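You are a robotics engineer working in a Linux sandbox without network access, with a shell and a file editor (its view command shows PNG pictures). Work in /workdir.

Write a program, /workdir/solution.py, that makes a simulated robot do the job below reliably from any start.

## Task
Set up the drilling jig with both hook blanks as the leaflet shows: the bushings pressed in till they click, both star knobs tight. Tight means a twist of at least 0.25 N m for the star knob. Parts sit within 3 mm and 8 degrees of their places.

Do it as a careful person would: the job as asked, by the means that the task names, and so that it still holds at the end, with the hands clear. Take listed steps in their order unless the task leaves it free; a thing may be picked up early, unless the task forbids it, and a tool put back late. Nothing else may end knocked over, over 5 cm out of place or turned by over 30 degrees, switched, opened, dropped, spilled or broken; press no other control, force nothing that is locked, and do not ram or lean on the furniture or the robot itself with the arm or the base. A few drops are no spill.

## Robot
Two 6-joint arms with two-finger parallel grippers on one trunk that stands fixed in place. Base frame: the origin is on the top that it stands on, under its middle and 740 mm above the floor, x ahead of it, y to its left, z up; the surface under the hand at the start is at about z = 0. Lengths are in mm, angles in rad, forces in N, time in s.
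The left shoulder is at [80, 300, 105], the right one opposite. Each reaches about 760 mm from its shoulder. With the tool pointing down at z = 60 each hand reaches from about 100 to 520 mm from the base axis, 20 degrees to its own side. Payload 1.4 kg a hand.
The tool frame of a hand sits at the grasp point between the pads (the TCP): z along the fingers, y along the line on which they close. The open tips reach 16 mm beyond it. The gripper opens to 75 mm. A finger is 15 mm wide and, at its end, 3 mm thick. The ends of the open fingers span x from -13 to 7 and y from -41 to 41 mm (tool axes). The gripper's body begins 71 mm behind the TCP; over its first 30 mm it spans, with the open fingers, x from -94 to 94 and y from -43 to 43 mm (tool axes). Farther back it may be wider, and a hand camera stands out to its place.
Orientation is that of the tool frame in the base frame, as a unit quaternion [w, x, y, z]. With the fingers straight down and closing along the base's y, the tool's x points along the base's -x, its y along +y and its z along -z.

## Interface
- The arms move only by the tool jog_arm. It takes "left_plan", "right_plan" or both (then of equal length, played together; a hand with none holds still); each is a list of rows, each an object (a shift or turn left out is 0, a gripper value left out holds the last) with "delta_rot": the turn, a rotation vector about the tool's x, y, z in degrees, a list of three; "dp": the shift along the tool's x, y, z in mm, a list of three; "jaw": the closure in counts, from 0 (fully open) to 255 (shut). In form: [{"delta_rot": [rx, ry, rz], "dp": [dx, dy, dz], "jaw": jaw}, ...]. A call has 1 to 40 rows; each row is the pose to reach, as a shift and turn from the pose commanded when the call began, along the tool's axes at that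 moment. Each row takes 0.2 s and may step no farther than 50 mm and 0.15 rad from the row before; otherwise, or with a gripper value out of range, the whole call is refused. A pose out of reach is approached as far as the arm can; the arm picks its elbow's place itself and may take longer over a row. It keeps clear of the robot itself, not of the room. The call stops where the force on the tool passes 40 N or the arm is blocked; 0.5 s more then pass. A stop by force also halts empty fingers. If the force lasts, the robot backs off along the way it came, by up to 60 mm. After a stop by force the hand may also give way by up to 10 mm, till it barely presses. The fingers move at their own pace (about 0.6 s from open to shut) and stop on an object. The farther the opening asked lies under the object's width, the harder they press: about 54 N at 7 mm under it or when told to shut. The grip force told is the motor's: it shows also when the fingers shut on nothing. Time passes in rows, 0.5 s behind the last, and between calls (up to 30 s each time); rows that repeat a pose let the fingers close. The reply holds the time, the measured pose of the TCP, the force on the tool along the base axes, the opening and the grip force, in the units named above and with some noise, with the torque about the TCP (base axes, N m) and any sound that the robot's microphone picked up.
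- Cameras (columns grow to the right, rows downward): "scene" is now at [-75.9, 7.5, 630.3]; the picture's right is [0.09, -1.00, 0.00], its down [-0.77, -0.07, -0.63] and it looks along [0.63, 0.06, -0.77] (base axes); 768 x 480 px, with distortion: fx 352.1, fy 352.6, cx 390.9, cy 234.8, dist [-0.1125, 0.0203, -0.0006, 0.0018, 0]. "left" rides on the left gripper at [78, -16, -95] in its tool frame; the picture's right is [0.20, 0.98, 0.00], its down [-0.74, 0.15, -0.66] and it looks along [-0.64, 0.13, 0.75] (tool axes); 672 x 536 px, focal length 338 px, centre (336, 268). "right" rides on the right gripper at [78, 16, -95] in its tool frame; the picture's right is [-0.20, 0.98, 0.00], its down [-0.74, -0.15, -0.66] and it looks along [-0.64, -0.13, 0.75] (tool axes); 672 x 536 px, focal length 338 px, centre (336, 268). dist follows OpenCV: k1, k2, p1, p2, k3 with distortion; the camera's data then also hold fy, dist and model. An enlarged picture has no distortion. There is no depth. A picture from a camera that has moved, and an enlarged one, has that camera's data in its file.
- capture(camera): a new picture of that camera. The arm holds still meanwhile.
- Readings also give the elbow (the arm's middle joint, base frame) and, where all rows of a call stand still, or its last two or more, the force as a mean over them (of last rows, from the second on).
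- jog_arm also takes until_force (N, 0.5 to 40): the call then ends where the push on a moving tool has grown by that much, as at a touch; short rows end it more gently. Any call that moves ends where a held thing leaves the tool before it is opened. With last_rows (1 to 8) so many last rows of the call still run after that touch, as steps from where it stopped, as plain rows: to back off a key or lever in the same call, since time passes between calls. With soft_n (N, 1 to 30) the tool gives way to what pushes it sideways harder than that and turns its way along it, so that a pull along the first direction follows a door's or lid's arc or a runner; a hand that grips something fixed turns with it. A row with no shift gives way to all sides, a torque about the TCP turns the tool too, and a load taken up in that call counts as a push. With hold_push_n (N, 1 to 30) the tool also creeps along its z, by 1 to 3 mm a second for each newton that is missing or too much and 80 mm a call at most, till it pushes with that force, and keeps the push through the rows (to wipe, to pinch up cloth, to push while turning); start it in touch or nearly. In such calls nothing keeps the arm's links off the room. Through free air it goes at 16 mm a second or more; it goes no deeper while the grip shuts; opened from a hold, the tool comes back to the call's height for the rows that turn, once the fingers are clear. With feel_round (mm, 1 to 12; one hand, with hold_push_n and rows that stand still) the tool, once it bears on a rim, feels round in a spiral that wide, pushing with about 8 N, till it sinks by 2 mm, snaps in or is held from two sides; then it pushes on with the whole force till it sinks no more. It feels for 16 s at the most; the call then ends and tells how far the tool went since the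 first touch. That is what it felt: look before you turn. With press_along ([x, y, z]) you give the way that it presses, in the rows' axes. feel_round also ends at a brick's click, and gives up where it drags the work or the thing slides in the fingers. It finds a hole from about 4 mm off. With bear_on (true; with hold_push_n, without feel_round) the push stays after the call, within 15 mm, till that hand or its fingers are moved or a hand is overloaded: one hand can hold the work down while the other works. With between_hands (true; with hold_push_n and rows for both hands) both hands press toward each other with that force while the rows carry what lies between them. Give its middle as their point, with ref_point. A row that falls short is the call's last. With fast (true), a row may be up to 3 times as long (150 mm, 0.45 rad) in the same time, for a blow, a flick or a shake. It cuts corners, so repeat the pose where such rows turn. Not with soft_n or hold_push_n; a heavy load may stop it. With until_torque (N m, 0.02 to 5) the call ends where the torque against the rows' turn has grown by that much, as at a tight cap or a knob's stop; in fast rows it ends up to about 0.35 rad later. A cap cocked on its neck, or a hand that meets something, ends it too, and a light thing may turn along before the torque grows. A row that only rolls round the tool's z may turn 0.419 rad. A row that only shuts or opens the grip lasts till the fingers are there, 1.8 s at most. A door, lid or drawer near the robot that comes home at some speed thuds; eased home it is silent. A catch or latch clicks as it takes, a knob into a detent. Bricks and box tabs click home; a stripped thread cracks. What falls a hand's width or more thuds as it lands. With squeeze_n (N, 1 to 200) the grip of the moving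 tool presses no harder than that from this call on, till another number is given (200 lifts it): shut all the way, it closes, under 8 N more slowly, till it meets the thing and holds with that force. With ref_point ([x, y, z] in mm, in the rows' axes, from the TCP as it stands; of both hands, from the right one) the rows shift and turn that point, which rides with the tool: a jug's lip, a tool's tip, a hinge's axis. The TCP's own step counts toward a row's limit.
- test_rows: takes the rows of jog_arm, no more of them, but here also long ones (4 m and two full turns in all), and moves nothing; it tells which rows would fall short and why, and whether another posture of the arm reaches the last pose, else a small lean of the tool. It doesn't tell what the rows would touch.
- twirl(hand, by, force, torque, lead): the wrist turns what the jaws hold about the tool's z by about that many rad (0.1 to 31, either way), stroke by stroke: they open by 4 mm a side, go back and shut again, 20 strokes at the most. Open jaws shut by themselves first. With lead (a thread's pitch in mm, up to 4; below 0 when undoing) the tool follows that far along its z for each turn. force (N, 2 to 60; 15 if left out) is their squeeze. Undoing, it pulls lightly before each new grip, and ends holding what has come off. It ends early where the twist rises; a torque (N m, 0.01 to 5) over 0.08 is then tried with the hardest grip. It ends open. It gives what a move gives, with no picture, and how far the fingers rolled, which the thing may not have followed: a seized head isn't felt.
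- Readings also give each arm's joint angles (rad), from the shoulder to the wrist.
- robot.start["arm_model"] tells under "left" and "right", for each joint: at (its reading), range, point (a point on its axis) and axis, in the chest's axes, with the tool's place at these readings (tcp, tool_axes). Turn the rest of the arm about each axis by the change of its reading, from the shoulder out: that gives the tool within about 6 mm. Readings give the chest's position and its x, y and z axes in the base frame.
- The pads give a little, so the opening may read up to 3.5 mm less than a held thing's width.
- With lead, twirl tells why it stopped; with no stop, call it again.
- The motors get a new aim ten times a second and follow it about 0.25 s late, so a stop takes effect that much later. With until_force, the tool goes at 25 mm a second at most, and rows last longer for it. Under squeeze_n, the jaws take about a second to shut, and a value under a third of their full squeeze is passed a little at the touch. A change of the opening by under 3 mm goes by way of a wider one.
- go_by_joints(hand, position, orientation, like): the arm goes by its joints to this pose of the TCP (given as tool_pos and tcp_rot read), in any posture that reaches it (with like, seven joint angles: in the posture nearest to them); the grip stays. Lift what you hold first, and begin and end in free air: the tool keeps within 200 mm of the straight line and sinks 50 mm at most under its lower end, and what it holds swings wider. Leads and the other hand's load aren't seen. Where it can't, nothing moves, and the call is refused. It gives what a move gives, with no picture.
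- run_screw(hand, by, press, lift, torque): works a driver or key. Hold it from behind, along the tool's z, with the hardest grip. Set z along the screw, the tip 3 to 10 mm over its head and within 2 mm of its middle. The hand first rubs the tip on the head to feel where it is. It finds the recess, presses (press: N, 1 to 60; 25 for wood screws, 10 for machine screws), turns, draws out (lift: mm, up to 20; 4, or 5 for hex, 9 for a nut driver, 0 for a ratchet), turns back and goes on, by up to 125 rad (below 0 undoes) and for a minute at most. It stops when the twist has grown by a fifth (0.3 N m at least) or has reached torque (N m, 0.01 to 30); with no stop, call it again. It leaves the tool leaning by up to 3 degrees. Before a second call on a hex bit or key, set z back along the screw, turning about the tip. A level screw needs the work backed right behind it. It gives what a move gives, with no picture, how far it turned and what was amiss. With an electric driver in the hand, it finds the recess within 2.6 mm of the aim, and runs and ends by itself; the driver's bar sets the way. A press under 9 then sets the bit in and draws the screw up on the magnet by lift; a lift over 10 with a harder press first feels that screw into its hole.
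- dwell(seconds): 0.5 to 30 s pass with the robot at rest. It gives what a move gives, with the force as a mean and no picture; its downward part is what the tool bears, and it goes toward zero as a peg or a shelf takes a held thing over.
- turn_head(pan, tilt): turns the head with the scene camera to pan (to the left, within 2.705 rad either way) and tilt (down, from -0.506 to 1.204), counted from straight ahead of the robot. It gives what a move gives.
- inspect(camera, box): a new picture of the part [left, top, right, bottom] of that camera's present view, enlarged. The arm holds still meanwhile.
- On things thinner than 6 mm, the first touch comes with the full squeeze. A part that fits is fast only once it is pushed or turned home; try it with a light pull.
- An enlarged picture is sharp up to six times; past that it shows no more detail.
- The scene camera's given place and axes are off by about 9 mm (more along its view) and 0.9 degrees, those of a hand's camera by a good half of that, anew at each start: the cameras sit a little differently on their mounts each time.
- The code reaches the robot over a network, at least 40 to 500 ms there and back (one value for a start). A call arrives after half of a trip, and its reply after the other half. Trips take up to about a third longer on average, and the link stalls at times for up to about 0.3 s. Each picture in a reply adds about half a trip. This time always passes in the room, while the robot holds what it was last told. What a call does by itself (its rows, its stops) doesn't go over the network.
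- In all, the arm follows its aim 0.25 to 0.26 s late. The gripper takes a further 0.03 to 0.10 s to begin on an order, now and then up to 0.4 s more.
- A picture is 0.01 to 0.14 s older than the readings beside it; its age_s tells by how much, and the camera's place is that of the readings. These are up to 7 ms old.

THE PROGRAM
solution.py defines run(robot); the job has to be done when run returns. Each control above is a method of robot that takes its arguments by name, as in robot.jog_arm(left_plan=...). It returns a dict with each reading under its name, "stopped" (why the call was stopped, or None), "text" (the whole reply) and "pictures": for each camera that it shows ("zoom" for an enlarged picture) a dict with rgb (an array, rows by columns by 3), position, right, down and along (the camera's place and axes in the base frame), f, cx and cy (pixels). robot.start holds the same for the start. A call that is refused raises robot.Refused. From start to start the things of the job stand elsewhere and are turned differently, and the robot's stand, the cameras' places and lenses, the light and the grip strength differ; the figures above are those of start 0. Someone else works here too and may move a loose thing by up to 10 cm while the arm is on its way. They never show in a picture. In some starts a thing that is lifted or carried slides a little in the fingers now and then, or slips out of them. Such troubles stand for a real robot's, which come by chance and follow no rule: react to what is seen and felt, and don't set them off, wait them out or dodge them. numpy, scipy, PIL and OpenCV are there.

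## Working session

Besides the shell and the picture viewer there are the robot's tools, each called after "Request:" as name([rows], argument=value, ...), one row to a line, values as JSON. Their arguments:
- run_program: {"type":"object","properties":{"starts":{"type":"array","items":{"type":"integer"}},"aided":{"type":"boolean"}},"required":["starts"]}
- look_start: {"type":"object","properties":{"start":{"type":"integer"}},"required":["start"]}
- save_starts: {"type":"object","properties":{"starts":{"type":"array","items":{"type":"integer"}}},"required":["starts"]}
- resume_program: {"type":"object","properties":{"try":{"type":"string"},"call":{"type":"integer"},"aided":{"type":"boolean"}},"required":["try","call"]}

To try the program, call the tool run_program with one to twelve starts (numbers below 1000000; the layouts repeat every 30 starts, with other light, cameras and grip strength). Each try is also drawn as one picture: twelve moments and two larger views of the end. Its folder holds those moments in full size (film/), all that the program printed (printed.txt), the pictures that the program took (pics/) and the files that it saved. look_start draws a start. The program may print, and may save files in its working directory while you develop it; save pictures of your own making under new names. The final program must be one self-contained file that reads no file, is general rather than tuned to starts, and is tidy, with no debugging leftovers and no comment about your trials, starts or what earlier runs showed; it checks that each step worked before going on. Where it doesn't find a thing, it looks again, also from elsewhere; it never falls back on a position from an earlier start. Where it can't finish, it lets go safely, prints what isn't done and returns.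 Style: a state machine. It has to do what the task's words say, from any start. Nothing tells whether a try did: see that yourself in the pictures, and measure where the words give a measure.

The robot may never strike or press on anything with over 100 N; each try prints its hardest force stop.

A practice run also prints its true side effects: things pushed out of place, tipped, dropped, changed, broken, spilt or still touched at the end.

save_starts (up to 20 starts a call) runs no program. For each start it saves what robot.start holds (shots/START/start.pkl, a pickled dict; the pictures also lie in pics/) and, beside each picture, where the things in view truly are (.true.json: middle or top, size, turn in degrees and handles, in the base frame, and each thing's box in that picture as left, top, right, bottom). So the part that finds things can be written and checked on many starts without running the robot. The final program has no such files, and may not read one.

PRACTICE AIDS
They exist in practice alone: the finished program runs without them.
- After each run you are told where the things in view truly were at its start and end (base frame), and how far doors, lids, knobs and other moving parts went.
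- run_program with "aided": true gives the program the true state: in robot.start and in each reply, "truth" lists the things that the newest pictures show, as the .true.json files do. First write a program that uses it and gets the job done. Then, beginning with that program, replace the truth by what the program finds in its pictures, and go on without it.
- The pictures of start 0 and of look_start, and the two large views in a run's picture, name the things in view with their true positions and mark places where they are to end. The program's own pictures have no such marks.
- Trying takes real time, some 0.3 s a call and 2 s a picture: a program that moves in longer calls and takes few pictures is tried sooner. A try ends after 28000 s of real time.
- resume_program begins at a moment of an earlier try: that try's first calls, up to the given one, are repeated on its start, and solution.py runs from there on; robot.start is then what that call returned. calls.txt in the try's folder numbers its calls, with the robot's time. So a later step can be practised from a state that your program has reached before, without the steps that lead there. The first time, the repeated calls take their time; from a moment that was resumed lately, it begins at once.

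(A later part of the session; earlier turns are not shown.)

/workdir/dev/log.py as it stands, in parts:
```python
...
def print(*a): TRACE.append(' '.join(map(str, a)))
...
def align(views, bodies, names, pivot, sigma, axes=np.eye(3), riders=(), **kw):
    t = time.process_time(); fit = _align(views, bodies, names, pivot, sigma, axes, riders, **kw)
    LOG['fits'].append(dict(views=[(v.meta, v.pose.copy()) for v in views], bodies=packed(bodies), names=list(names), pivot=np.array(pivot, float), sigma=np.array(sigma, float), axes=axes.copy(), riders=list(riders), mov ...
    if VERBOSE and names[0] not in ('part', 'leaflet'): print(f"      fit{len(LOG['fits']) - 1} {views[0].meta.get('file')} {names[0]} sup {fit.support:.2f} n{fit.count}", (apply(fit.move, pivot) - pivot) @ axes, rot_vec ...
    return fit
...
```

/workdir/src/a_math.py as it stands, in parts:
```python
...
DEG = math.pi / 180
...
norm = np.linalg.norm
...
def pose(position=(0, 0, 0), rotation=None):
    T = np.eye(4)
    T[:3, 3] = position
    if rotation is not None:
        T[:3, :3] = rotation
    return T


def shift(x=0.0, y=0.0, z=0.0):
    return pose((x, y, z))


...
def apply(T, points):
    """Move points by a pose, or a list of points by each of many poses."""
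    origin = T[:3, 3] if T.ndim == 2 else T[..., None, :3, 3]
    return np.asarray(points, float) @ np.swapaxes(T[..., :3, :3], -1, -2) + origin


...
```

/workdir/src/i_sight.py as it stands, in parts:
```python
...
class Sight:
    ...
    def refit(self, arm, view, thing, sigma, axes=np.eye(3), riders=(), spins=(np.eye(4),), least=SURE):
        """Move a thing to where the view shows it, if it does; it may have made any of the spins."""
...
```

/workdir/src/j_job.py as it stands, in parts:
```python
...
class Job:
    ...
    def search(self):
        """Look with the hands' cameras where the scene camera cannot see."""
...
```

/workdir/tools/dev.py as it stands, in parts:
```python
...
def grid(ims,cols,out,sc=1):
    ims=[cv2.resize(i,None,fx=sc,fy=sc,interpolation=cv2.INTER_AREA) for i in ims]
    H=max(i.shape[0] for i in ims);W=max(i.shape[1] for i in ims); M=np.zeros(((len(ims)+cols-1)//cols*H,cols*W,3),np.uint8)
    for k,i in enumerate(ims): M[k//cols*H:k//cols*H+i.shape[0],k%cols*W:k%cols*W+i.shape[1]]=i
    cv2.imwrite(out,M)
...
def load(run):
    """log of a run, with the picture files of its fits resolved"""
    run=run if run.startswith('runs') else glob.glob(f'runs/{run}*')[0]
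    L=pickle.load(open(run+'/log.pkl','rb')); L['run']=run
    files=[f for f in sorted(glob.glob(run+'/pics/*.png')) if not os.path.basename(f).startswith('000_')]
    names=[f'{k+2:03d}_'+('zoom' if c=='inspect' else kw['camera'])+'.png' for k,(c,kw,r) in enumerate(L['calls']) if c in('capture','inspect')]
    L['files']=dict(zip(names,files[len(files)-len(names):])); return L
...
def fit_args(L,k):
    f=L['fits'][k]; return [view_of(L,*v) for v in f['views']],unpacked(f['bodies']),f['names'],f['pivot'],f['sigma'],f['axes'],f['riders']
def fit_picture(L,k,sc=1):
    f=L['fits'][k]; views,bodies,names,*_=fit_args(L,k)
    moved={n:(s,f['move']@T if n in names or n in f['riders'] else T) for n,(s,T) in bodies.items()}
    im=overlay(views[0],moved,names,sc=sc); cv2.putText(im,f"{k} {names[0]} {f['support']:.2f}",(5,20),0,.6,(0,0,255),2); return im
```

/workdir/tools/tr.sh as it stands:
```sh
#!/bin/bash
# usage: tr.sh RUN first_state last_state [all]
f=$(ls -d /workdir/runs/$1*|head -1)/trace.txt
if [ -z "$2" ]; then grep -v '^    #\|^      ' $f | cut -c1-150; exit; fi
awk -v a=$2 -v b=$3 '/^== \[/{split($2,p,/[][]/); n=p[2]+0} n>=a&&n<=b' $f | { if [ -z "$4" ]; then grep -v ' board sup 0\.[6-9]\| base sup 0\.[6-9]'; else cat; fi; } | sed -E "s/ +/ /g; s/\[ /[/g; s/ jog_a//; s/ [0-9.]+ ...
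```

```bash
cd /workdir; cat > /tmp/a.py <<'E'
exec(open('/workdir/tools/dev.py').read())
L=load('018_start4')
for n in (105,108,115,116,119,120,123,125,127):
    c,kw,r=L['calls'][n-1]
    rows=kw.get('right_plan')
    print(n,c,r['right_tool_pos'],r['right_joint angles'] if 'right_joint angles' in r else [k for k in r if 'joint' in k],'last row',np.round(rows[-1]['dp'],1),np.round(rows[-1]['delta_rot'],1),'first',np.round(rows[0]['dp'],1))
print(L['calls'][122][2]['text'])
E
python /tmp/a.py
cat > /tmp/b.py <<'E'
import re,glob
for f in sorted(glob.glob('/workdir/runs/01[5-8]*/trace.txt')):
    on=False; line=''
    for l in open(f):
        if l.startswith('=='):
            if line: print(f.split('/')[-2][:11],line)
            on='INSERT' in l; line=' '.join(l.split()[6:])[-11:]+': ' if on else ''
        m=re.search(r"jog_a (\w) n(\d+) \{'hold_push_n': ([\d.]+)",l)
        if on and m: line+=f" {m[1]}p{m[3]}"+('*' if 'snap' in l else '')
        m=re.search(r'misfit \[ *([\d.-]+) +([\d.-]+)',l)
        if on and m: line+=f'({m[1]},{m[2]})'
E
python /tmp/b.py | grep 'plate\|bar' | cut -c1-220
```

```text
105 jog_arm [361.7, 68.4, 101.1] [0.902, 0.84, 0.0, 0.714, 1.384, 1.454, -0.675] last row [0. 0. 0.] [ 0.  0. -0.] first [ 0.2 -3.1  0.1]
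108 jog_arm [359.8, 70.2, 86.3] [0.908, 0.834, 0.0, 0.785, 1.326, 1.459, -0.66] last row [-2.5  1.1  3.8] [ 0.1 -0.2  0.5] first [-2.4 -2.   3.8]
115 jog_arm [363.9, 73.9, 100.5] [0.906, 0.857, 0.0, 0.686, 1.379, 1.461, -0.663] last row [ -4.1  -1.3 -20.1] [ 0.  0. -0.] first [-1.  -0.3 -5. ]
116 jog_arm [364.0, 74.2, 98.0] [0.908, 0.864, 0.0, 0.684, 1.379, 1.463, -0.66] last row [ 0. -0.  0.] [-0.  0. -0.] first [ 0.1 -3.1  0.1]
119 jog_arm [361.8, 75.7, 103.1] [0.908, 0.853, 0.0, 0.682, 1.382, 1.45, -0.661] last row [ 1.4  3.8 -4.7] [-0.8 -0.  -0.1] first [ 1.4  3.8 -4.7]
120 jog_arm [361.3, 74.4, 102.9] [0.908, 0.85, 0.0, 0.688, 1.382, 1.45, -0.665] last row [-0.  0.  0.] [-0. -0. -0.] first [ 0.1 -3.1  0.1]
123 jog_arm [353.9, 66.1, 96.6] [0.906, 0.831, 0.0, 0.749, 1.382, 1.443, -0.66] last row [3.4 1.9 3.9] [-0.3  0.6  0.1] first [ 3.6 -1.2  4. ]
125 jog_arm [375.2, 88.4, 87.5] [0.904, 0.892, 0.0, 0.679, 1.307, 1.454, -0.668] last row [-5.4 -6.5  1.2] [-0.   0.  -0.4] first [ -5.2 -10.5   1.2]
127 jog_arm [375.1, 84.8, 85.4] [0.902, 0.873, 0.0, 0.723, 1.288, 1.459, -0.677] last row [ 0. -0.  0.] [0. 0. 0.] first [ 0.1 -2.1  0.1]
time: 250.9
left_tool_pos: [473.9, 301.0, 376.8]
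left_tcp_rot: [0.712, -0.001, 0.702, 0.0]
left_wrist_force: [-0.4, -1.0, -0.1]
left_torque: [0.04, -0.01, 0.02]
left_gripper_width: 74.9
left_grasp_force: 0.1
left_joint angles: [-0.003, -0.351, 0.0, 1.902, 0.005, 1.569, 0.002]
left_elbow: [-11.0, 300.0, 353.1]
right_tool_pos: [353.9, 66.1, 96.6]
right_tcp_rot: [-0.082, 0.705, -0.701, -0.074]
right_wrist_force: [-1.2, -1.0, -0.4]
right_torque: [0.24, -0.07, -0.08]
right_gripper_width: 27.4
right_grasp_force: 58.9
right_joint angles: [0.906, 0.831, 0.0, 0.749, 1.382, 1.443, -0.66]
right_elbow: [191.9, -130.9, 283.0]
right joints allow a turn about the tool's z of: [2.793, -1.396]
chest position: [0.1, -0.3, 104.8]
chest axes: [[1.0, 0.0, 0.0], [0.0, 1.0, 0.0], [0.0, 0.0, 1.0]]
head pan, tilt: [0.0, 0.86]
015_start0 nest plate:  lp1.5 lp4(0.6,29.6)
015_start0 nest plate:  lp1.5 lp4(0.8,15.6)
015_start0 nest plate:  lp1.5 lp4(1.1,16.2)
015_start0 nest plate:  lp1.5 lp4(0.4,29.8)
015_start0 nest plate:  lp1.5 lp4(0.5,30.)
015_start13 nest plate:  lp1.5 lp4(0.9,12.3)
015_start13 nest plate:  lp1.5 lp4(0.8,14.8)
015_start13 nest plate:  lp1.5 lp4(0.9,16.1)
015_start13 nest plate:  lp1.5 lp1.5 lp4(0.8,22.5)
015_start13 nest plate:  lp1.5 lp4(1.1,17.)
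015_start16 nest plate:  lp1.5 lp4(0.1,9.4)
015_start16 guide bar:  rp1.5 rp1.5 rp4(0.8,11.4)
015_start16 guide bar:  rp1.5 rp1.5 rp4(0.2,1.9)
015_start2 nest plate:  rp1.5 rp4(0.5,13.3)
015_start2 nest plate:  rp1.5 rp1.5 rp4(0.9,13.4)
015_start2 nest plate:  rp1.5 rp4(0.8,15.4)
015_start2 nest plate:  rp1.5 rp4(0.8,29.6)
015_start2 nest plate:  rp1.5 rp4(0.6,14.7)
015_start4 nest plate:  lp1.5 lp4(1.3,30.5)
015_start4 nest plate:  lp1.5 lp4(1.5,25.6)
015_start4 nest plate:  lp1.5 lp4(1.5,29.5)
015_start4 nest plate:  lp1.5 lp4(1.6,29.6)
015_start4 nest plate:  lp1.5 lp4(1.3,29.5)
015_start4 nest plate:  lp1.5 lp4(0.6,29.6)
015_start4 nest plate:  lp1.5 lp4(1.5,30.3)
015_start4 nest plate:  lp1.5 lp4(1.4,30.1)
015_start4 nest plate:  lp1.5 lp4(1.5,30.)
015_start4 nest plate:  lp1.5 lp4(2.3,15.2)
015_start4 nest plate:  lp1.5 lp4(1.1,30.3)
015_start4 nest plate:  lp1.5 lp4(1.6,30.2)
015_start4 nest plate:  lp1.5 lp4(1.3,14.3)
015_start4 nest plate:  lp1.5 lp4(1.8,29.6)
015_start8 nest plate:  lp1.5 lp4(0.9,29.6)
015_start8 nest plate:  lp1.5 lp4(0.9,29.6)
015_start8 nest plate:  lp1.5 lp4(1.1,30.3)
015_start8 nest plate:  lp1.5 lp4(1.7,30.1)
015_start8 nest plate:  lp1.5 lp4(1.7,30.1)
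015_start8 nest plate:  lp1.5 lp4(1.1,30.3)
015_start8 nest plate:  lp1.5 lp4(0.9,29.5)
015_start8 nest plate:  lp1.5 lp4(1.5,30.4)
015_start8 nest plate:  lp1.5 lp4(1.6,30.3)
015_start8 nest plate:  lp1.5 lp4(1.6,14.8)
015_start8 nest plate:  lp1.5 lp4(0.9,29.6)
015_start8 nest plate:  lp1.5 lp4(0.9,29.9)
015_start8 nest plate:  lp1.5 lp4(0.8,29.7)
015_start8 nest plate:  lp1.5 lp4(0.9,29.8)
016_start0 nest plate:  lp1.5(0.5,32.5) lp4(0.4,12.3) lp4(0.8,5.9)(0.8,6.7)
016_start13 nest plate:  lp1.5(0.4,32.8) lp4(1.,11.2) lp4(1.,5.3)(0.9,6.7)
016_start16 nest plate:  lp1.5(1.1,31.) lp4(2.6,10.8) lp4(2.3,9.8) lp4(2.5,9.5)(0.7,10.7)
016_start16 guide bar:  rp1.5(0.5,14.5) rp4(2.3,7.4) rp4(0.6,1.6)(0.7,2.3)
016_start4 nest plate:  lp1.5(0.3,32.8) lp4(1.9,11.4) lp4(2.,10.1) lp4(1.7,9.9) lp4(1.6,10.3)(1.4,11.1)
016_start8 nest plate:  lp1.5(1.2,30.8) lp4(1.,13.1) lp4(1.2,4.6)(1.4,7.)
016_start8 guide bar:  rp1.5(1.4,12.8) rp4(1.4,0.7)(1.,1.2)
016_start9 nest plate:  lp1.5(1.2,32.7) lp4(2.5,9.8) lp4(2.5,6.3)(2.6,7.2)
016_start9 guide bar:  rp1.5(1.3,13.1) rp4(1.3,11.) rp4(1.1,10.5) rp4(1.3,10.8) rp4(1.4,11.)(1.4,11.6)(1.5,10.2)
016_start9 guide bar:  rp1.5(1.6,11.7) rp4(1.,0.8)(1.5,1.6)
018_start0 nest plate:  lp1.5(0.3,32.9) lp4(0.6,15.8) lp4(0.6,4.2)(1.,8.9)
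018_start0 guide bar:  rp1.5(0.8,13.5) rp4(2.2,10.6) rp4(2.3,10.6) rp4(2.2,10.6) rp4(2.1,10.5)(1.5,10.7)(1.8,9.9)
018_start0 guide bar:  rp1.5(0.5,13.6) rp4(1.4,10.7) rp4(1.4,10.6) rp4(1.3,10.5) rp4(1.3,10.4)(1.3,10.8)(1.3,9.8)
018_start0 guide bar:  rp1.5(0.3,13.3) rp4(1.1,10.4) rp4(1.1,10.1) rp4(1.2,10.1) rp4(1.4,10.2)(1.2,10.9)(1.5,9.6)
018_start0 guide bar:  rp1.5(0.5,13.8) rp4(1.3,10.6) rp4(1.2,10.3) rp4(1.4,10.8) rp4(1.4,10.4)(1.4,10.7)(1.4,9.8)
018_start0 guide bar:  lp1.5(0.4,13.4) lp4(0.7,10.5) lp4(0.5,10.6) lp4(0.4,10.6) lp4(0.2,10.6)(0.6,11.6)(0.7,11.)
018_start0 guide bar:  lp1.5(1.3,13.8) lp4(0.8,0.7)(0.6,1.5)
018_start14 nest plate:  rp1.5(0.7,32.5) rp4(1.2,20.) rp4(1.4,8.1) rp4(1.4,8.2)(0.8,9.2)
018_start14 guide bar:  rp1.5(0.2,14.8) rp4(1.9,1.)(0.9,1.1)
018_start16 nest plate:  lp1.5(1.6,29.7) lp4(1.6,8.1) lp4(1.7,4.7)(0.6,6.)
018_start16 guide bar:  rp1.5(1.2,13.7) rp4(1.1,1.8)(1.1,1.7)
018_start2 nest plate:  rp1.5(0.6,32.8) rp4(0.8,10.9) rp4(0.9,6.)(0.6,6.9)
018_start2 guide bar:  rp1.5(0.9,14.7) rp4(1.8,1.1)(0.9,1.7)
018_start4 nest plate:  lp1.5(1.3,31.1) lp4(1.9,10.7) lp4(1.2,6.6) lp4(1.1,6.8)(1.7,7.7)
018_start4 guide bar:  rp1.5(1.5,13.6) rp4(2.4,10.5) rp4(2.5,10.6) rp4(2.6,10.7) rp4(2.7,10.6)(0.6,10.7)(2.7,9.5)
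018_start4 guide bar:  rp1.5(9.3,24.5) rp1.5(24.,13.2) rp4(21.4,11.4) rp4(21.,11.8) rp4(16.8,6.8) rp4(16.7,5.4)(19.1,2.)
018_start4 guide bar:  rp1.5(3.7,24.) rp1.5(1.2,10.7) rp4(0.9,1.9)(1.3,2.1)
018_start8 nest plate:  lp1.5(1.,30.3) lp4(1.3,15.9) lp4(1.9,6.8) lp4(2.,7.)(1.,7.2)
018_start8 guide bar:  rp1.5(1.,12.3) rp4(0.8,0.9)(0.8,1.4)
018_start9 nest plate:  lp1.5(1.6,31.3) lp4(2.,14.1) lp4(2.2,6.2)(1.7,9.3)
018_start9 guide bar:  rp1.5(1.6,13.5) rp4(0.8,0.8)(0.5,1.5)
```

```bash
cd /workdir; cat > /tmp/a.py <<'E'
exec(open('/workdir/tools/dev.py').read())
import re
st=pickle.load(open('shots/4/start.pkl','rb')); print([j['range'] for j in st['arm_model']['right']['joints']] if 'joints' in st['arm_model']['right'] else st['arm_model']['right'])
for run in sorted(glob.glob('runs/01[68]_*')):
    L=pickle.load(open(run+'/log.pkl','rb')); tr=open(run+'/trace.txt').read()
    for h in('left','right'):
        q=np.array([r[h+'_joint angles'] for c,kw,r in L['calls'] if h+'_joint angles' in r and h+'_plan' in kw])
        e=re.search(h+r' errors \[.*?\] \[(.*?)\]',tr)[1].split()
        print(run[5:],h[0],'q4 top',np.sort(q[:,4])[::-1][[0,1,2,4,8]].round(3).tolist(),'off',round(float(e[5])*DEG,3),'elbow min',q[:,3].min())
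E
python /tmp/a.py
```

```text
{'at': [0.00454, 0.43302, 0.0, 1.27165, 1.42628, 1.56661, 0.00681], 'range': [[-2.58309, 3.01942], [-1.53589, 2.05949], [0.0, 0.0], [0.03491, 3.05433], [-1.53589, 1.53589], [0.03491, 3.10669], [-2.05949, 2.05949]], 'point': [[60.0, -300.0, -40.9], [80.0, -299.9, 0.0], [80.0, -299.9, 0.0], [190.8, -299.4, 239.7], [441.6, -298.3, 266.4], [481.9, -298.1, 192.9], [442.8, -298.1, 157.2]], 'axis': [[0.0, 0.0, 1.0], [-0.0045, 1.0, 0.0], [0.0, 0.0, 0.0], [-0.0045, 1.0, 0.0], [-0.0045, 1.0, 0.0], [-0.9999, -0.0045, -0.0107], [0.0106, 0.0042, -0.9999]], 'slides': [False, False, False, False, False, False, False], 'tcp': [400.1, -297.5, 25.7], 'tool_axes': [[-0.9999, 0.0023, -0.0106], [0.0022, 1.0, 0.0043], [0.0106, 0.0042, -0.9999]]}
016_start0 l q4 top [1.412, 1.41, 1.243, 1.196, 1.143] off 0.012 elbow min 1.457
016_start0 r q4 top [1.422, 1.421, 1.403, 1.391, 1.381] off 0.033 elbow min 1.084
016_start13 l q4 top [1.424, 1.421, 1.421, 1.419, 1.414] off 0.033 elbow min 1.262Traceback (most recent call last):
  File "/tmp/a.py", line 9, in <module>
    print(run[5:],h[0],'q4 top',np.sort(q[:,4])[::-1][[0,1,2,4,8]].round(3).tolist(),'off',round(float(e[5])*DEG,3),'elbow min',q[:,3].min())
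                                ~~~~~~~~~~~~~~~~~~~~~^^^^^^^^^^^^^
IndexError: index 4 is out of bounds for axis 0 with size 4
```

```bash
cd /workdir; sed -i 's/\[::-1\]\[\[0,1,2,4,8\]\]/[::-1][:12:2]/' /tmp/a.py; python /tmp/a.py | tail -32
```

```text
016_start0 l q4 top [1.412, 1.243, 1.196, 1.175, 1.143, 1.129] off 0.012 elbow min 1.457
016_start0 r q4 top [1.422, 1.403, 1.391, 1.381, 1.381, 1.381] off 0.033 elbow min 1.084
016_start13 l q4 top [1.424, 1.421, 1.419, 1.417, 1.414, 1.412] off 0.033 elbow min 1.262
016_start13 r q4 top [1.45, 0.005] off -0.033 elbow min 1.676
016_start14 l q4 top [1.403, 0.01] off 0.029 elbow min 1.707
016_start14 r q4 top [1.405, 1.354, 1.347, 1.346, 1.342, 1.34] off 0.014 elbow min 1.117
016_start16 l q4 top [1.459, 1.45, 1.442, 1.419, 1.4, 1.389] off 0.038 elbow min 0.628
016_start16 r q4 top [1.401, 1.379, 1.363, 1.318, 1.312, 1.307] off -0.13 elbow min 0.806
016_start2 l q4 top [1.429, 0.017] off -0.001 elbow min 1.656
016_start2 r q4 top [1.412, 1.346, 1.346, 1.342, 1.339, 1.335] off 0.016 elbow min 1.138
016_start4 l q4 top [1.464, 1.354, 1.323, 1.312, 1.288, 1.274] off -0.051 elbow min 1.066
016_start4 r q4 top [1.4, 1.326, 1.321, 1.316, 1.312, 1.311] off 0.11 elbow min 0.904
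016_start8 l q4 top [1.47, 1.407, 1.403, 1.386, 1.353, 1.333] off -0.063 elbow min 1.042
016_start8 r q4 top [1.431, 1.417, 1.412, 1.41, 1.408, 1.407] off -0.026 elbow min 0.855
016_start9 l q4 top [1.417, 1.37, 1.337, 1.319, 1.306, 1.279] off 0.013 elbow min 0.918
016_start9 r q4 top [1.415, 1.381, 1.372, 1.351, 1.346, 1.337] off 0.004 elbow min 0.672
018_start0 l q4 top [1.482, 1.449, 1.447, 1.447, 1.44, 1.414] off 0.001 elbow min 0.707
018_start0 r q4 top [1.408, 1.401, 1.393, 1.375, 1.358, 1.349] off 0.034 elbow min 0.892
018_start13 l q4 top [1.477, 1.475, 1.471, 1.468, 1.463, 1.461] off 0.038 elbow min 1.203
018_start13 r q4 top [1.449, 1.417, 1.412, 1.408, 1.408, 1.407] off -0.029 elbow min 1.309
018_start14 l q4 top [1.477, 1.468, 1.463, 1.459, 1.452, 1.403] off 0.034 elbow min 1.15
018_start14 r q4 top [1.508, 1.477, 1.475, 1.473, 1.471, 1.468] off 0.036 elbow min 0.806
018_start16 l q4 top [1.424, 1.41, 1.403, 1.379, 1.375, 1.37] off 0.037 elbow min 0.665
018_start16 r q4 top [1.487, 1.466, 1.452, 1.447, 1.445, 1.442] off -0.128 elbow min 0.77
018_start2 l q4 top [1.428, 1.398, 1.349, 1.349, 1.349, 1.347] off 0.001 elbow min 1.183
018_start2 r q4 top [1.438, 1.408, 1.405, 1.391, 1.333, 1.332] off 0.014 elbow min 0.991
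018_start4 l q4 top [1.463, 1.412, 1.401, 1.384, 1.379, 1.375] off -0.052 elbow min 1.033
018_start4 r q4 top [1.431, 1.426, 1.403, 1.384, 1.382, 1.379] off 0.106 elbow min 0.599
018_start8 l q4 top [1.477, 1.424, 1.417, 1.417, 1.393, 1.389] off -0.07 elbow min 1.091
018_start8 r q4 top [1.464, 1.457, 1.449, 1.443, 1.44, 1.436] off -0.019 elbow min 0.805
018_start9 l q4 top [1.463, 1.435, 1.412, 1.407, 1.377, 1.358] off 0.008 elbow min 0.707
018_start9 r q4 top [1.428, 1.408, 1.401, 1.396, 1.395, 1.388] off -0.007 elbow min 0.817
```

```bash
cd /workdir; grep -h -o "heard[^|]*" runs/01[5-8]*/trace.txt | sort | uniq -c; grep -l pop runs/*/trace.txt; tools/tr.sh 018_start16 51 52 | cut -c1-200;  tools/tr.sh 018_start9 48 52 | cut -c1-200
```

```text
      2 heard: pop
     16 heard: snap
      1 heard: thud 
runs/018_start16/trace.txt
== [51] call 209 t401 INSERT left bushing 
 #210 t405.9 l n19 tool [2.67 -45.83 88.93] F [0.3, -1.7, 0.5] Tz 0.01 w 16.3 56.0 
 fit525 212 base sup 1.00 n264 [0.07 0.45 0. ] [0. -0. 0.03]
 fit526 212 guide bar 0 sup 0.96 n308 [-0.05 1. 0.01] [-0. 0. 0.12]
 fit527 213 drill bushing 1 sup 0.70 n71 [-0.14 0.07 0.28] [-0.3 0.03 -0.16]
 #213 t411.5 l n19 {hp1.5} tool [3.12 -45.2 76.17] F [-0.5, -1.5, 3.4] Tz -0.02 w 16.3 56.0 
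 fit529 215 drill bushing 1 sup 0.61 n67 [0.16 -0.11 -0.16] [-0.14 -0.43 -0.03]
 misfit [1.2 2.4]
 #215 t415.4 l n13 {hp4} tool [3.73 -44.46 75.33] F [-1.8, -2.7, 5.9] Tz 0.01 w 16.3 56.2 
 misfit [3.4 0.7]
 fit531 217 drill bushing 1 sup 0.60 n70 [0.16 -0.09 -0.3 ] [-0.19 -0.49 -0.04]
 misfit [1.7 2.5]
 #217 t417.9 l n6 {hp10} tool [3.37 -44.62 73.5 ] F [-4.7, -3.0, 10.2] Tz 0.02 w 16.3 56.3 heard: pop
 #218 t419.8 l n6 {hp18} tool [3.52 -44.46 71.36] F [-9.2, 0.4, 16.8] Tz 0.13 w 16.3 56.1 heard: snap
 #219 t421.5 l n5 {hp1.5} tool [4.04 -44.78 74.66] F [-4.4, 3.5, 5.2] Tz 0.01 w 16.3 55.8 
 #220 t422.6 l n1 tool [5.66 -47.68 75.2 ] F [-3.3, 1.2, 5.1] Tz 0.02 w 31.4 0.1 heard: pop
 #221 t424.0 l n3 tool [3.62 -45.64 87.02] F [-1.2, 3.8, -1.6] Tz 0.02 w 31.4 0.0 
 #222 t424.9 l n1 tool [3.12 -45.45 105.64] F [-0.8, 2.8, -1.7] Tz 0.01 w 31.4 0.0 
== [52] call 222 t425 CHECK left bushing 
 fit534 224 guide bar 0 sup 0.94 n287 [1.13 1.64 0.01] [0. 0. -0.]
 fit535 225 drill bushing 1 sup 0.84 n122 [0.95 1.3 1.63] [-4.56 0.95 0.18]
 misfit [1.3 2.5]
== [48] call 194 t352 INSERT left bushing 
 #195 t356.2 l n19 tool [12.92 -40.65 86.29] F [0.1, -0.1, 0.7] Tz 0.01 w 16.4 55.2 
 fit573 197 guide bar 0 sup 0.96 n97 [0.08 0.7 0. ] [-0. 0. -0.31]
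 fit574 198 drill bushing 0 sup 0.95 n88 [-1.34 0.21 2.04] [0.41 0.64 0.13]
 fit575 198 drill bushing 0 sup 0.95 n88 [-0.02 0. 0.02] [0.05 -0.01 -0.05]
 #198 t361.2 l n19 {hp1.5} tool [11.65 -40.33 82.1 ] F [-2.0, 1.8, 2.3] Tz -0.01 w 16.4 55.4 
 fit577 200 drill bushing 0 sup 0.56 n95 [0.81 -0.18 -0.45] [-0.27 1.72 -0.06]
 misfit [3.4 10.2]
 #200 t367.0 l n25 {hp1.5} tool [12.49 -38.52 81.94] F [-1.3, 1.6, 2.2] Tz -0.03 w 16.4 55.9 
 fit579 202 drill bushing 0 sup 0.55 n89 [0.4 -0.04 -0.51] [-0.21 -0. -0.04]
 misfit [2.1 10.8]
 #202 t374.0 l n31 {hp1.5} tool [12.91 -36.15 76.6 ] F [-2.3, 1.3, 1.3] Tz 0.01 w 16.4 54.5 
 fit581 204 drill bushing 0 sup 0.54 n94 [0.29 -0.08 -0.46] [-0. -0.56 -0.01]
 misfit [1.5 5.4]
 #204 t377.5 l n13 {hp4} tool [13.08 -36.39 75.48] F [-0.6, 1.5, 4.8] Tz 0.01 w 16.4 55.3 
 misfit [1. 4.1]
 fit583 206 drill bushing 0 sup 0.55 n93 [0.22 -0.04 -0.31] [0.03 -0.12 0. ]
 misfit [1.5 5.9]
 #206 t379.5 l n6 {hp10} tool [12.36 -36.29 73.78] F [-0.1, 5.1, 9.9] Tz -0.04 w 16.4 54.4 
 #207 t381.3 l n6 {hp18} tool [11.71 -36.29 72.07] F [0.4, 8.5, 15.7] Tz -0.01 w 16.4 54.7 
 #208 t383.0 l n6 {hp28} tool [10.66 -36.39 69.41] F [4.1, 14.7, 26.0] Tz -0.08 w 16.4 55.0 
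 #209 t384.6 l n5 {hp1.5} tool [11.25 -37.51 74.06] F [2.0, 6.3, 9.3] Tz 0.0 w 16.4 55.7 
 #210 t385.4 l n1 tool [15.02 -40.5 74.81] F [1.1, 3.1, 8.0] Tz -0.04 w 31.2 0.0 
 #211 t386.6 l n3 tool [12.42 -35.53 79.48] F [-0.8, 0.0, -1.8] Tz -0.01 w 31.4 0.0 
 #212 t387.3 l n1 tool [12.57 -35.77 100.54] F [-0.1, 0.5, -0.4] Tz 0.04 w 31.4 0.0 
== [49] call 212 t387 CHECK left bushing 
 fit586 214 guide bar 0 sup 0.91 n135 [-0.18 0.27 0. ] [-0. 0. 0.08]
 fit587 215 drill bushing 0 sup 0.85 n116 [-0.34 0.28 1.87] [1.49 2.09 0.04]
 misfit [0.7 2.4]
== [50] call 214 t387 CHOOSE left bushing 
== [51] call 214 t387 PRESS left bushing 
 #215 t389.3 l n1 tool [12.39 -35.4 107.77] F [-3.0, 2.0, -1.3] Tz -0.05 w 0.0 38.8 
 #217 t390.7 l n3 tool [13.19 -36.95 86.43] F [-4.0, 2.3, 1.7] Tz 0.01 w 0.0 38.0 
 #218 t392.0 l n4 {hp4} tool [12.98 -36.8 84.92] F [0.6, 1.0, 3.8] Tz -0.01 w 0.0 38.7 heard: snap
 #219 t393.6 l n5 {hp1.5} tool [13.08 -37. 85.12] F [-2.6, 2.6, 2.7] Tz 0.03 w 0.0 38.5 
 #220 t395.0 l n4 tool [14.42 -37.35 108.88] F [-0.4, 0.0, -1.7] Tz -0.01 w 0.0 38.6 
 #221 t395.9 l n1 tool [14.01 -38.13 109.54] F [1.8, -0.5, -0.9] Tz -0.01 w 37.0 0.0 
== [52] call 221 t396 CHECK left bushing 
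 fit590 223 base sup 1.00 n175 [-0.02 0.06 -0. ] [0. 0. 0.]
 fit591 223 guide bar 0 sup 0.93 n159 [-0.04 -0.27 0. ] [-0. 0. 0.04]
 fit592 224 drill bushing 0 sup 0.81 n129 [-0.2 0.46 0.07] [3.71 1.17 -0.23]
 misfit [1.3 0.8]
```

```bash
cd /workdir; tools/tr.sh 018_start16 60 63 | cut -c1-200; tools/tr.sh 018_start2 | tail -32 | head -12; python - <<'E'
import pickle
L=pickle.load(open('/workdir/runs/018_start16/log.pkl','rb'))
for n in (217,218,220): print(repr(L['calls'][n-1][2].get('heard')))
E
```

```text
== [60] call 251 t473 APPROACH left knob left lean -7 cost 1.0 final True
 #252 t479.0 r n20 tool [86.43 -246.7 414.32] F [0.6, 1.3, 0.3] Tz 0.03 w 74.7 0.1 
 #253 t484.8 l n25 tool [-69.29 -103.94 121.61] F [-0.7, 1.6, -0.8] Tz -0.01 w 52.8 0.0 
 #254 t486.0 l n2 tool [-117.68 -125.27 96.31] F [-0.5, 3.5, -0.1] Tz 0.0 w 52.8 0.1 
 find39 256 star knob 1.6s | 0.49 [-116.5 -124.3 23.5] t0 y66
 find40 257 star knob 2.3s | 0.52 [-116.3 -124.2 23.4] t0 y66
== [61] call 256 t486 GRASP left knob left lean -7 cost 1.0 final True
 #257 t492.1 l n2 tool [-115.9 -123.99 64.11] F [-2.3, 5.9, -1.6] Tz 0.03 w 52.8 0.0 
 fit616 259 star knob 1 sup 0.38 n146 [-0.6 0.97 -0.88] [-0.14 -0.54 -0.27]
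== [62] call 258 t492 APPROACH left knob left lean -7 cost 1.0 final True
 #259 t494.0 l n3 tool [-117.16 -124.41 95.57] F [0.5, -4.2, 1.0] Tz -0.04 w 52.8 0.1 
 find41 261 star knob 1.7s | 0.64 [-116.2 -124.3 23.4] t0 y65
 find42 262 star knob 2.4s | 0.52 [-116.2 -124.2 23.6] t0 y-7
== [63] call 261 t494 GRASP left knob left lean -7 cost 1.1 final True
 #262 t500.2 l n2 tool [-117.64 -124.9 65.94] F [-0.6, 5.4, -1.5] Tz 0.06 w 52.8 0.0 
 fit660 264 star knob 1 sup 0.39 n140 [-0.14 1.12 -1.64] [0.02 -0.58 0.05]
== [65] call 342 t632 CARRY right knob 
== [66] call 344 t640 SET_DOWN right knob 
== [67] call 350 t645 CHOOSE right knob 
== [68] call 350 t645 APPROACH right knob right lean 0 cost 0.7 final True
== [69] call 354 t652 GRASP right knob right lean -7 cost 0.6 final True
== [70] call 356 t659 APPROACH right knob right lean -7 cost 0.6 final True
== [71] call 359 t661 GRASP right knob right lean -7 cost 0.3 final True
== [72] call 361 t668 APPROACH right knob right lean -7 cost 0.3 final True
== [73] call 364 t670 GRASP right knob right lean -7 cost 0.4 final True
== [74] call 366 t677 APPROACH right knob right lean -7 cost 0.4 final True
== [75] call 369 t678 GRASP right knob right lean -7 cost 0.5 final True
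== [76] call 371 t685 APPROACH right knob right lean -7 cost 0.5 final True
'pop'
'snap'
'pop'
```

```bash
cd /workdir; tools/tr.sh 018_start2 69 71 | grep fit; cat > /tmp/a.py <<'E'
exec(open('/workdir/tools/dev.py').read())
ims=[]
L=load('018_start16'); ims+=[cv2.imread(L['files'][L['fits'][616]['views'][0][0]['file']]),fit_picture(L,616)]
L=load('018_start2'); ks=[k for k,f in enumerate(L['fits']) if f['names'][0].startswith('star')]; k=ks[-1]
ims+=[cv2.imread(L['files'][L['fits'][k]['views'][0][0]['file']]),fit_picture(L,k)]
ims=[np.clip(255*(i/255.)**.6,0,255).astype(np.uint8) for i in ims]
grid(ims,2,'/tmp/m.png',.9)
E
python /tmp/a.py
```

```text
 fit838 357 star knob 1 sup 0.30 n140 [-1.61 1.56 1.32] [0.08 -0.13 0.39]
 fit882 362 star knob 1 sup 0.36 n135 [-0.48 0.24 -0.35] [-0.05 -0.12 0.19]
```

View /tmp/m.png

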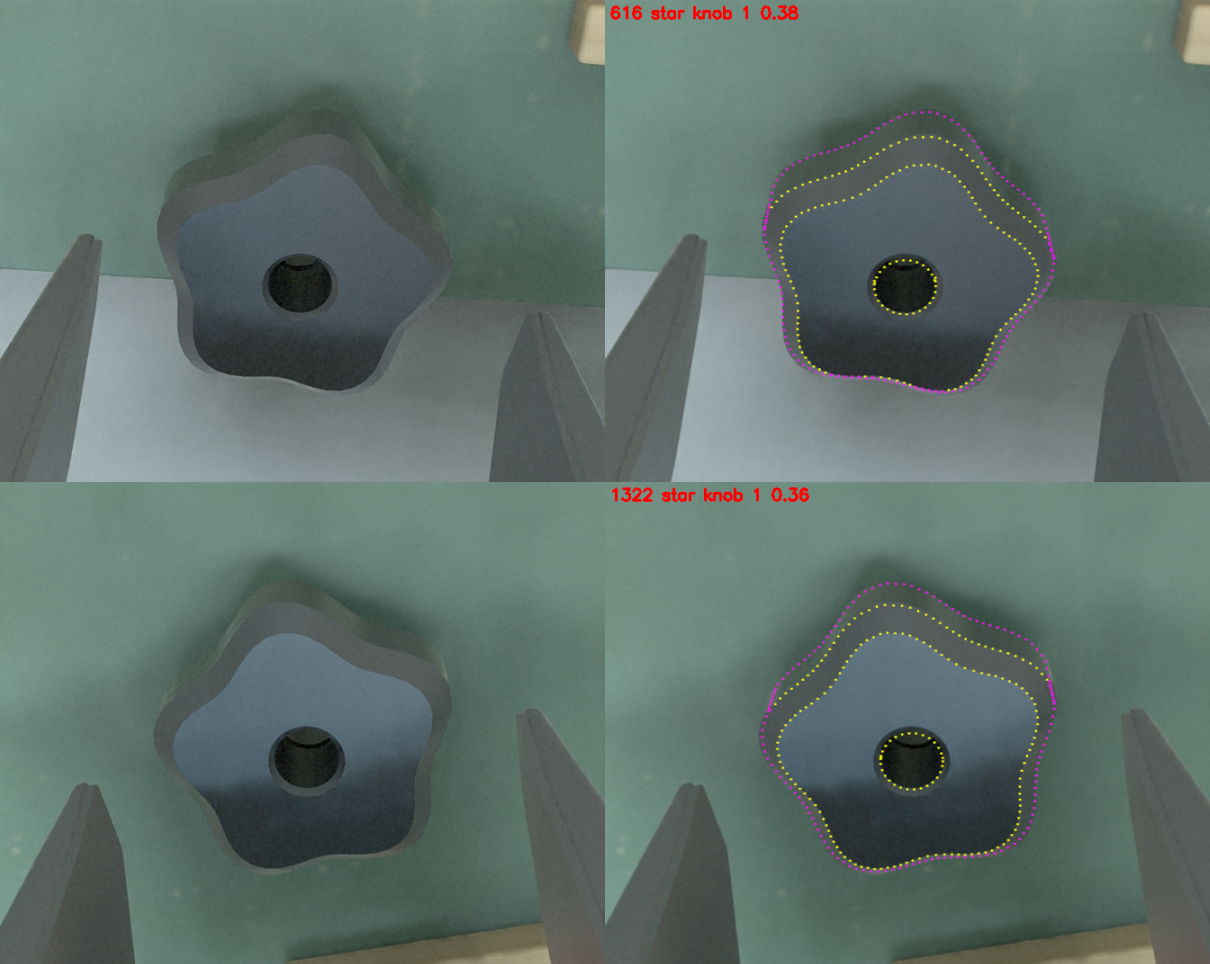

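```bash
cd /workdir; cat > tools/refit.py <<'E'
# re-run a sample of logged fits, true and decoy: python tools/refit.py [category ...]
exec(open('/workdir/tools/dev.py').read())
from collections import defaultdict
cats=defaultdict(list)
for run in sorted(glob.glob('runs/01[89]_*')+glob.glob('runs/02*')):
    L=load(run); L.pop('states',None); L.pop('calls')
    for k,f in enumerate(L['fits']):
        n=f['names'][0]
        if n in('part','leaflet','finger 1','base'): continue
        s=f['sigma']; how='held' if s[1]==.6 else 'borne' if s[1]==.3 and s[0]==.7 else 'grasp' if s[0]==2 and s[3] in(.2,2) else 'check' if s[0] in(1.5,2) else 'wound' if s[0]==.3 else 'other'
        if n=='board': how='look'
        if how!='other': cats[n.rstrip(' 01').split()[-1]+' '+how].append((L,k))
for c in sorted(cats):
    if sys.argv[1:] and not any(a in c for a in sys.argv[1:]): continue
    items=sorted(cats[c],key=lambda p:p[0]['fits'][p[1]]['support']); N=8
    items=[items[int(q*(len(items)-1))] for q in np.linspace(0,1,N)**2]; old=[];new=[];dec=[];mv=[]
    for L,k in items:
        f=L['fits'][k]; a=list(fit_args(L,k)); fit=align(*a); old.append(f['support']); new.append(fit.support); mv.append(norm(apply(fit.move,a[3])-apply(f['move'],a[3])))
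        n=a[2][0]; s,T=a[1][n]; d=a[0][0].pose[:3,0]*(1,1,0)*25+a[0][0].pose[:3,1]*(1,1,0)*14
        a[1]={m:(s,shift(*d)@T if m in a[2] or m in a[6] else T) for m,(s,T) in a[1].items()}; a[3]=a[3]+d; dec.append(align(*a).support)
    p=lambda v:' '.join(f'{x*100:3.0f}' for x in v)
    print(f'{c:14s} n{len(cats[c]):3d} old {p(old)} | new {p(new)} | decoy {p(dec)} | moved',np.round(mv,1),flush=True)
E
OMP_NUM_THREADS=1 python tools/refit.py
```

```text
bar borne      n 30 old  86  86  93  95  96  97  98  99 | new  86  86  93  95  96  97  98  99 | decoy  21  21  10  17  17  34  20  20 | moved [0. 0. 0. 0. 0. 0. 0. 0.]
bar check      n  8 old  28  28  28  95  95  95  96  97 | new  28  28  28  95  95  95  96  97 | decoy  33  33  33  20  20  16  15  15 | moved [0. 0. 0. 0. 0. 0. 0. 0.]
bar grasp      n 11 old  91  91  91  92  94  95  95  97 | new  91  91  91  92  94  95  95  97 | decoy  32  32  32  13  13  12   7   6 | moved [0. 0. 0. 0. 0. 0. 0. 0.]
bar held       n 34 old  92  92  92  95  97  98  98  99 | new  92  92  92  95  97  98  98  99 | decoy  13  13  14  12  36   6   1   2 | moved [0. 0. 0. 0. 0. 0. 0. 0.]
blank borne    n 45 old  52  52  58  69  77  85  92 100 | new  52  52  58  69  77  85  92 100 | decoy  28  28  26   1   3  30   0   6 | moved [0. 0. 0. 0. 0. 0. 0. 0.]
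blank check    n 14 old  67  67  68  70  72  73  75  83 | new  67  67  68  70  72  73  75  83 | decoy   5   5  36   4   5   5  15  11 | moved [0. 0. 0. 0. 0. 0. 0. 0.]
blank grasp    n 21 old  75  75  77  78  80  82  84  98 | new  75  75  77  78  80  82  84  98 | decoy  32  32   1   6   1   1   3  10 | moved [0. 0. 0. 0. 0. 0. 0. 0.]
blank held     n 68 old  50  52  61  69  75  81  88  99 | new  50  52  61  69  75  81  88  99 | decoy  37  14   0  28  10  25  27  24 | moved [0. 0. 0. 0. 0. 0. 0. 0.]
board look     n591 old   0   0  72  77  80  84  89 100 | new   0   0  72  77  80  84  89 100 | decoy   0   0  43  19  80  20  49   0 | moved [0. 0. 0. 0. 0. 0. 0. 0.]
bushing borne  n 41 old  53  53  55  60  72  84  95 100 | new  53  53  55  60  72  84  95 100 | decoy  16  16  13   0  19   2   0   0 | moved [0. 0. 0. 0. 0. 0. 0. 0.]
bushing check  n 15 old  59  59  66  69  77  78  83  90 | new  59  59  66  69  77  78  83  90 | decoy   0   0   2   6   0  29   4  16 | moved [0. 0. 0. 0. 0. 0. 0. 0.]
bushing grasp  n 19 old  56  56  72  73  75  80  86  93 | new  56  56  72  73  75  80  86  93 | decoy   0   0   0   0   0   0   0   0 | moved [0. 0. 0. 0. 0. 0. 0. 0.]
bushing held   n 49 old  57  57  61  68  73  89  92  98 | new  57  57  61  68  73  89  92  98 | decoy   0   0   0   0   7   6   0   0 | moved [0. 0. 0. 0. 0. 0. 0. 0.]
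knob borne     n 25 old  79  79  79  84  90  94  96 100 | new  79  79  79  84  90  94  96 100 | decoy   0   0   1  10   1   2   8   8 | moved [0. 0. 0. 0. 0. 0. 0. 0.]
knob check     n 18 old   0   0  17  21  35  54  62  82 | new   0   0  17  21  35  54  62  82 | decoy   0   0  21   9   2   6   2   2 | moved [0. 0. 0. 0. 0. 0. 0. 0.]
knob grasp     n 32 old  30  30  34  36  38  40  58  72 | new  30  30  34  36  38  40  58  72 | decoy   9   9  11  10  14  11   0   7 | moved [0. 0. 0. 0. 0. 0. 0. 0.]
knob held      n 40 old  54  54  58  68  71  75  80  89 | new  54  54  58  68  71  75  80  89 | decoy   0   0  10   4   4   2   4   7 | moved [0. 0. 0. 0. 0. 0. 0. 0.]
knob wound     n 81 old   6   7   9  13  25  48  57  65 | new   6   7   9  13  25  48  57  65 | decoy   1   3   4   3   2   5   5   2 | moved [0. 0. 0. 0. 0. 0. 0. 0.]
plate borne    n 14 old  63  63  66  73  80  86  94 100 | new  63  63  66  73  80  86  94 100 | decoy  13  13  14   6   2   8   6   8 | moved [0. 0. 0. 0. 0. 0. 0. 0.]
plate check    n  7 old  87  87  87  87  87  91  91  95 | new  87  87  87  87  87  91  91  95 | decoy   5   5   5   5   5  19  20  20 | moved [0. 0. 0. 0. 0. 0. 0. 0.]
plate grasp    n  8 old  65  65  65  70  73  74  81  86 | new  65  65  65  70  73  74  81  86 | decoy  10  10  10   3   0   9  11  13 | moved [0. 0. 0. 0. 0. 0. 0. 0.]
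plate held     n 22 old  63  63  76  79  87  89  96  99 | new  63  63  76  79  87  89  96  99 | decoy   3   3  10   4   6   9  25  12 | moved [0. 0. 0. 0. 0. 0. 0. 0.]
```

```bash
cd /workdir; cat > /tmp/a.py <<'E'
exec(open('/workdir/tools/refit.py').read().split('for c in sorted(cats)')[0])
items=sorted(cats['knob check'],key=lambda p:p[0]['fits'][p[1]]['support'])
print([(L['run'][5:],k,round(L['fits'][k]['support'],2),L['fits'][k]['sigma'][[0,3]].tolist()) for L,k in items])
ims=[np.clip(255*(fit_picture(L,k)/255.)**.6,0,255).astype(np.uint8) for L,k in items[:9]]
grid(ims,3,'/tmp/m.png',.62)
E
python /tmp/a.py
```

```text
[('018_start14', 1124, 0.0, [2.0, 5.0]), ('018_start14', 972, 0.17, [2.0, 5.0]), ('018_start14', 779, 0.21, [2.0, 5.0]), ('018_start14', 856, 0.21, [2.0, 5.0]), ('018_start14', 621, 0.23, [2.0, 5.0]), ('018_start14', 702, 0.35, [2.0, 5.0]), ('018_start0', 597, 0.51, [1.5, 2.0]), ('018_start16', 848, 0.51, [1.5, 2.0]), ('018_start8', 693, 0.54, [1.5, 2.0]), ('018_start14', 509, 0.57, [1.5, 2.0]), ('018_start4', 473, 0.6, [1.5, 2.0]), ('018_start9', 857, 0.61, [1.5, 2.0]), ('018_start9', 940, 0.62, [1.5, 2.0]), ('018_start8', 755, 0.65, [1.5, 2.0]), ('018_start2', 585, 0.66, [1.5, 2.0]), ('018_start0', 444, 0.8, [1.5, 2.0]), ('018_start4', 411, 0.82, [1.5, 2.0]), ('018_start16', 952, 0.82, [1.5, 2.0])]
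```

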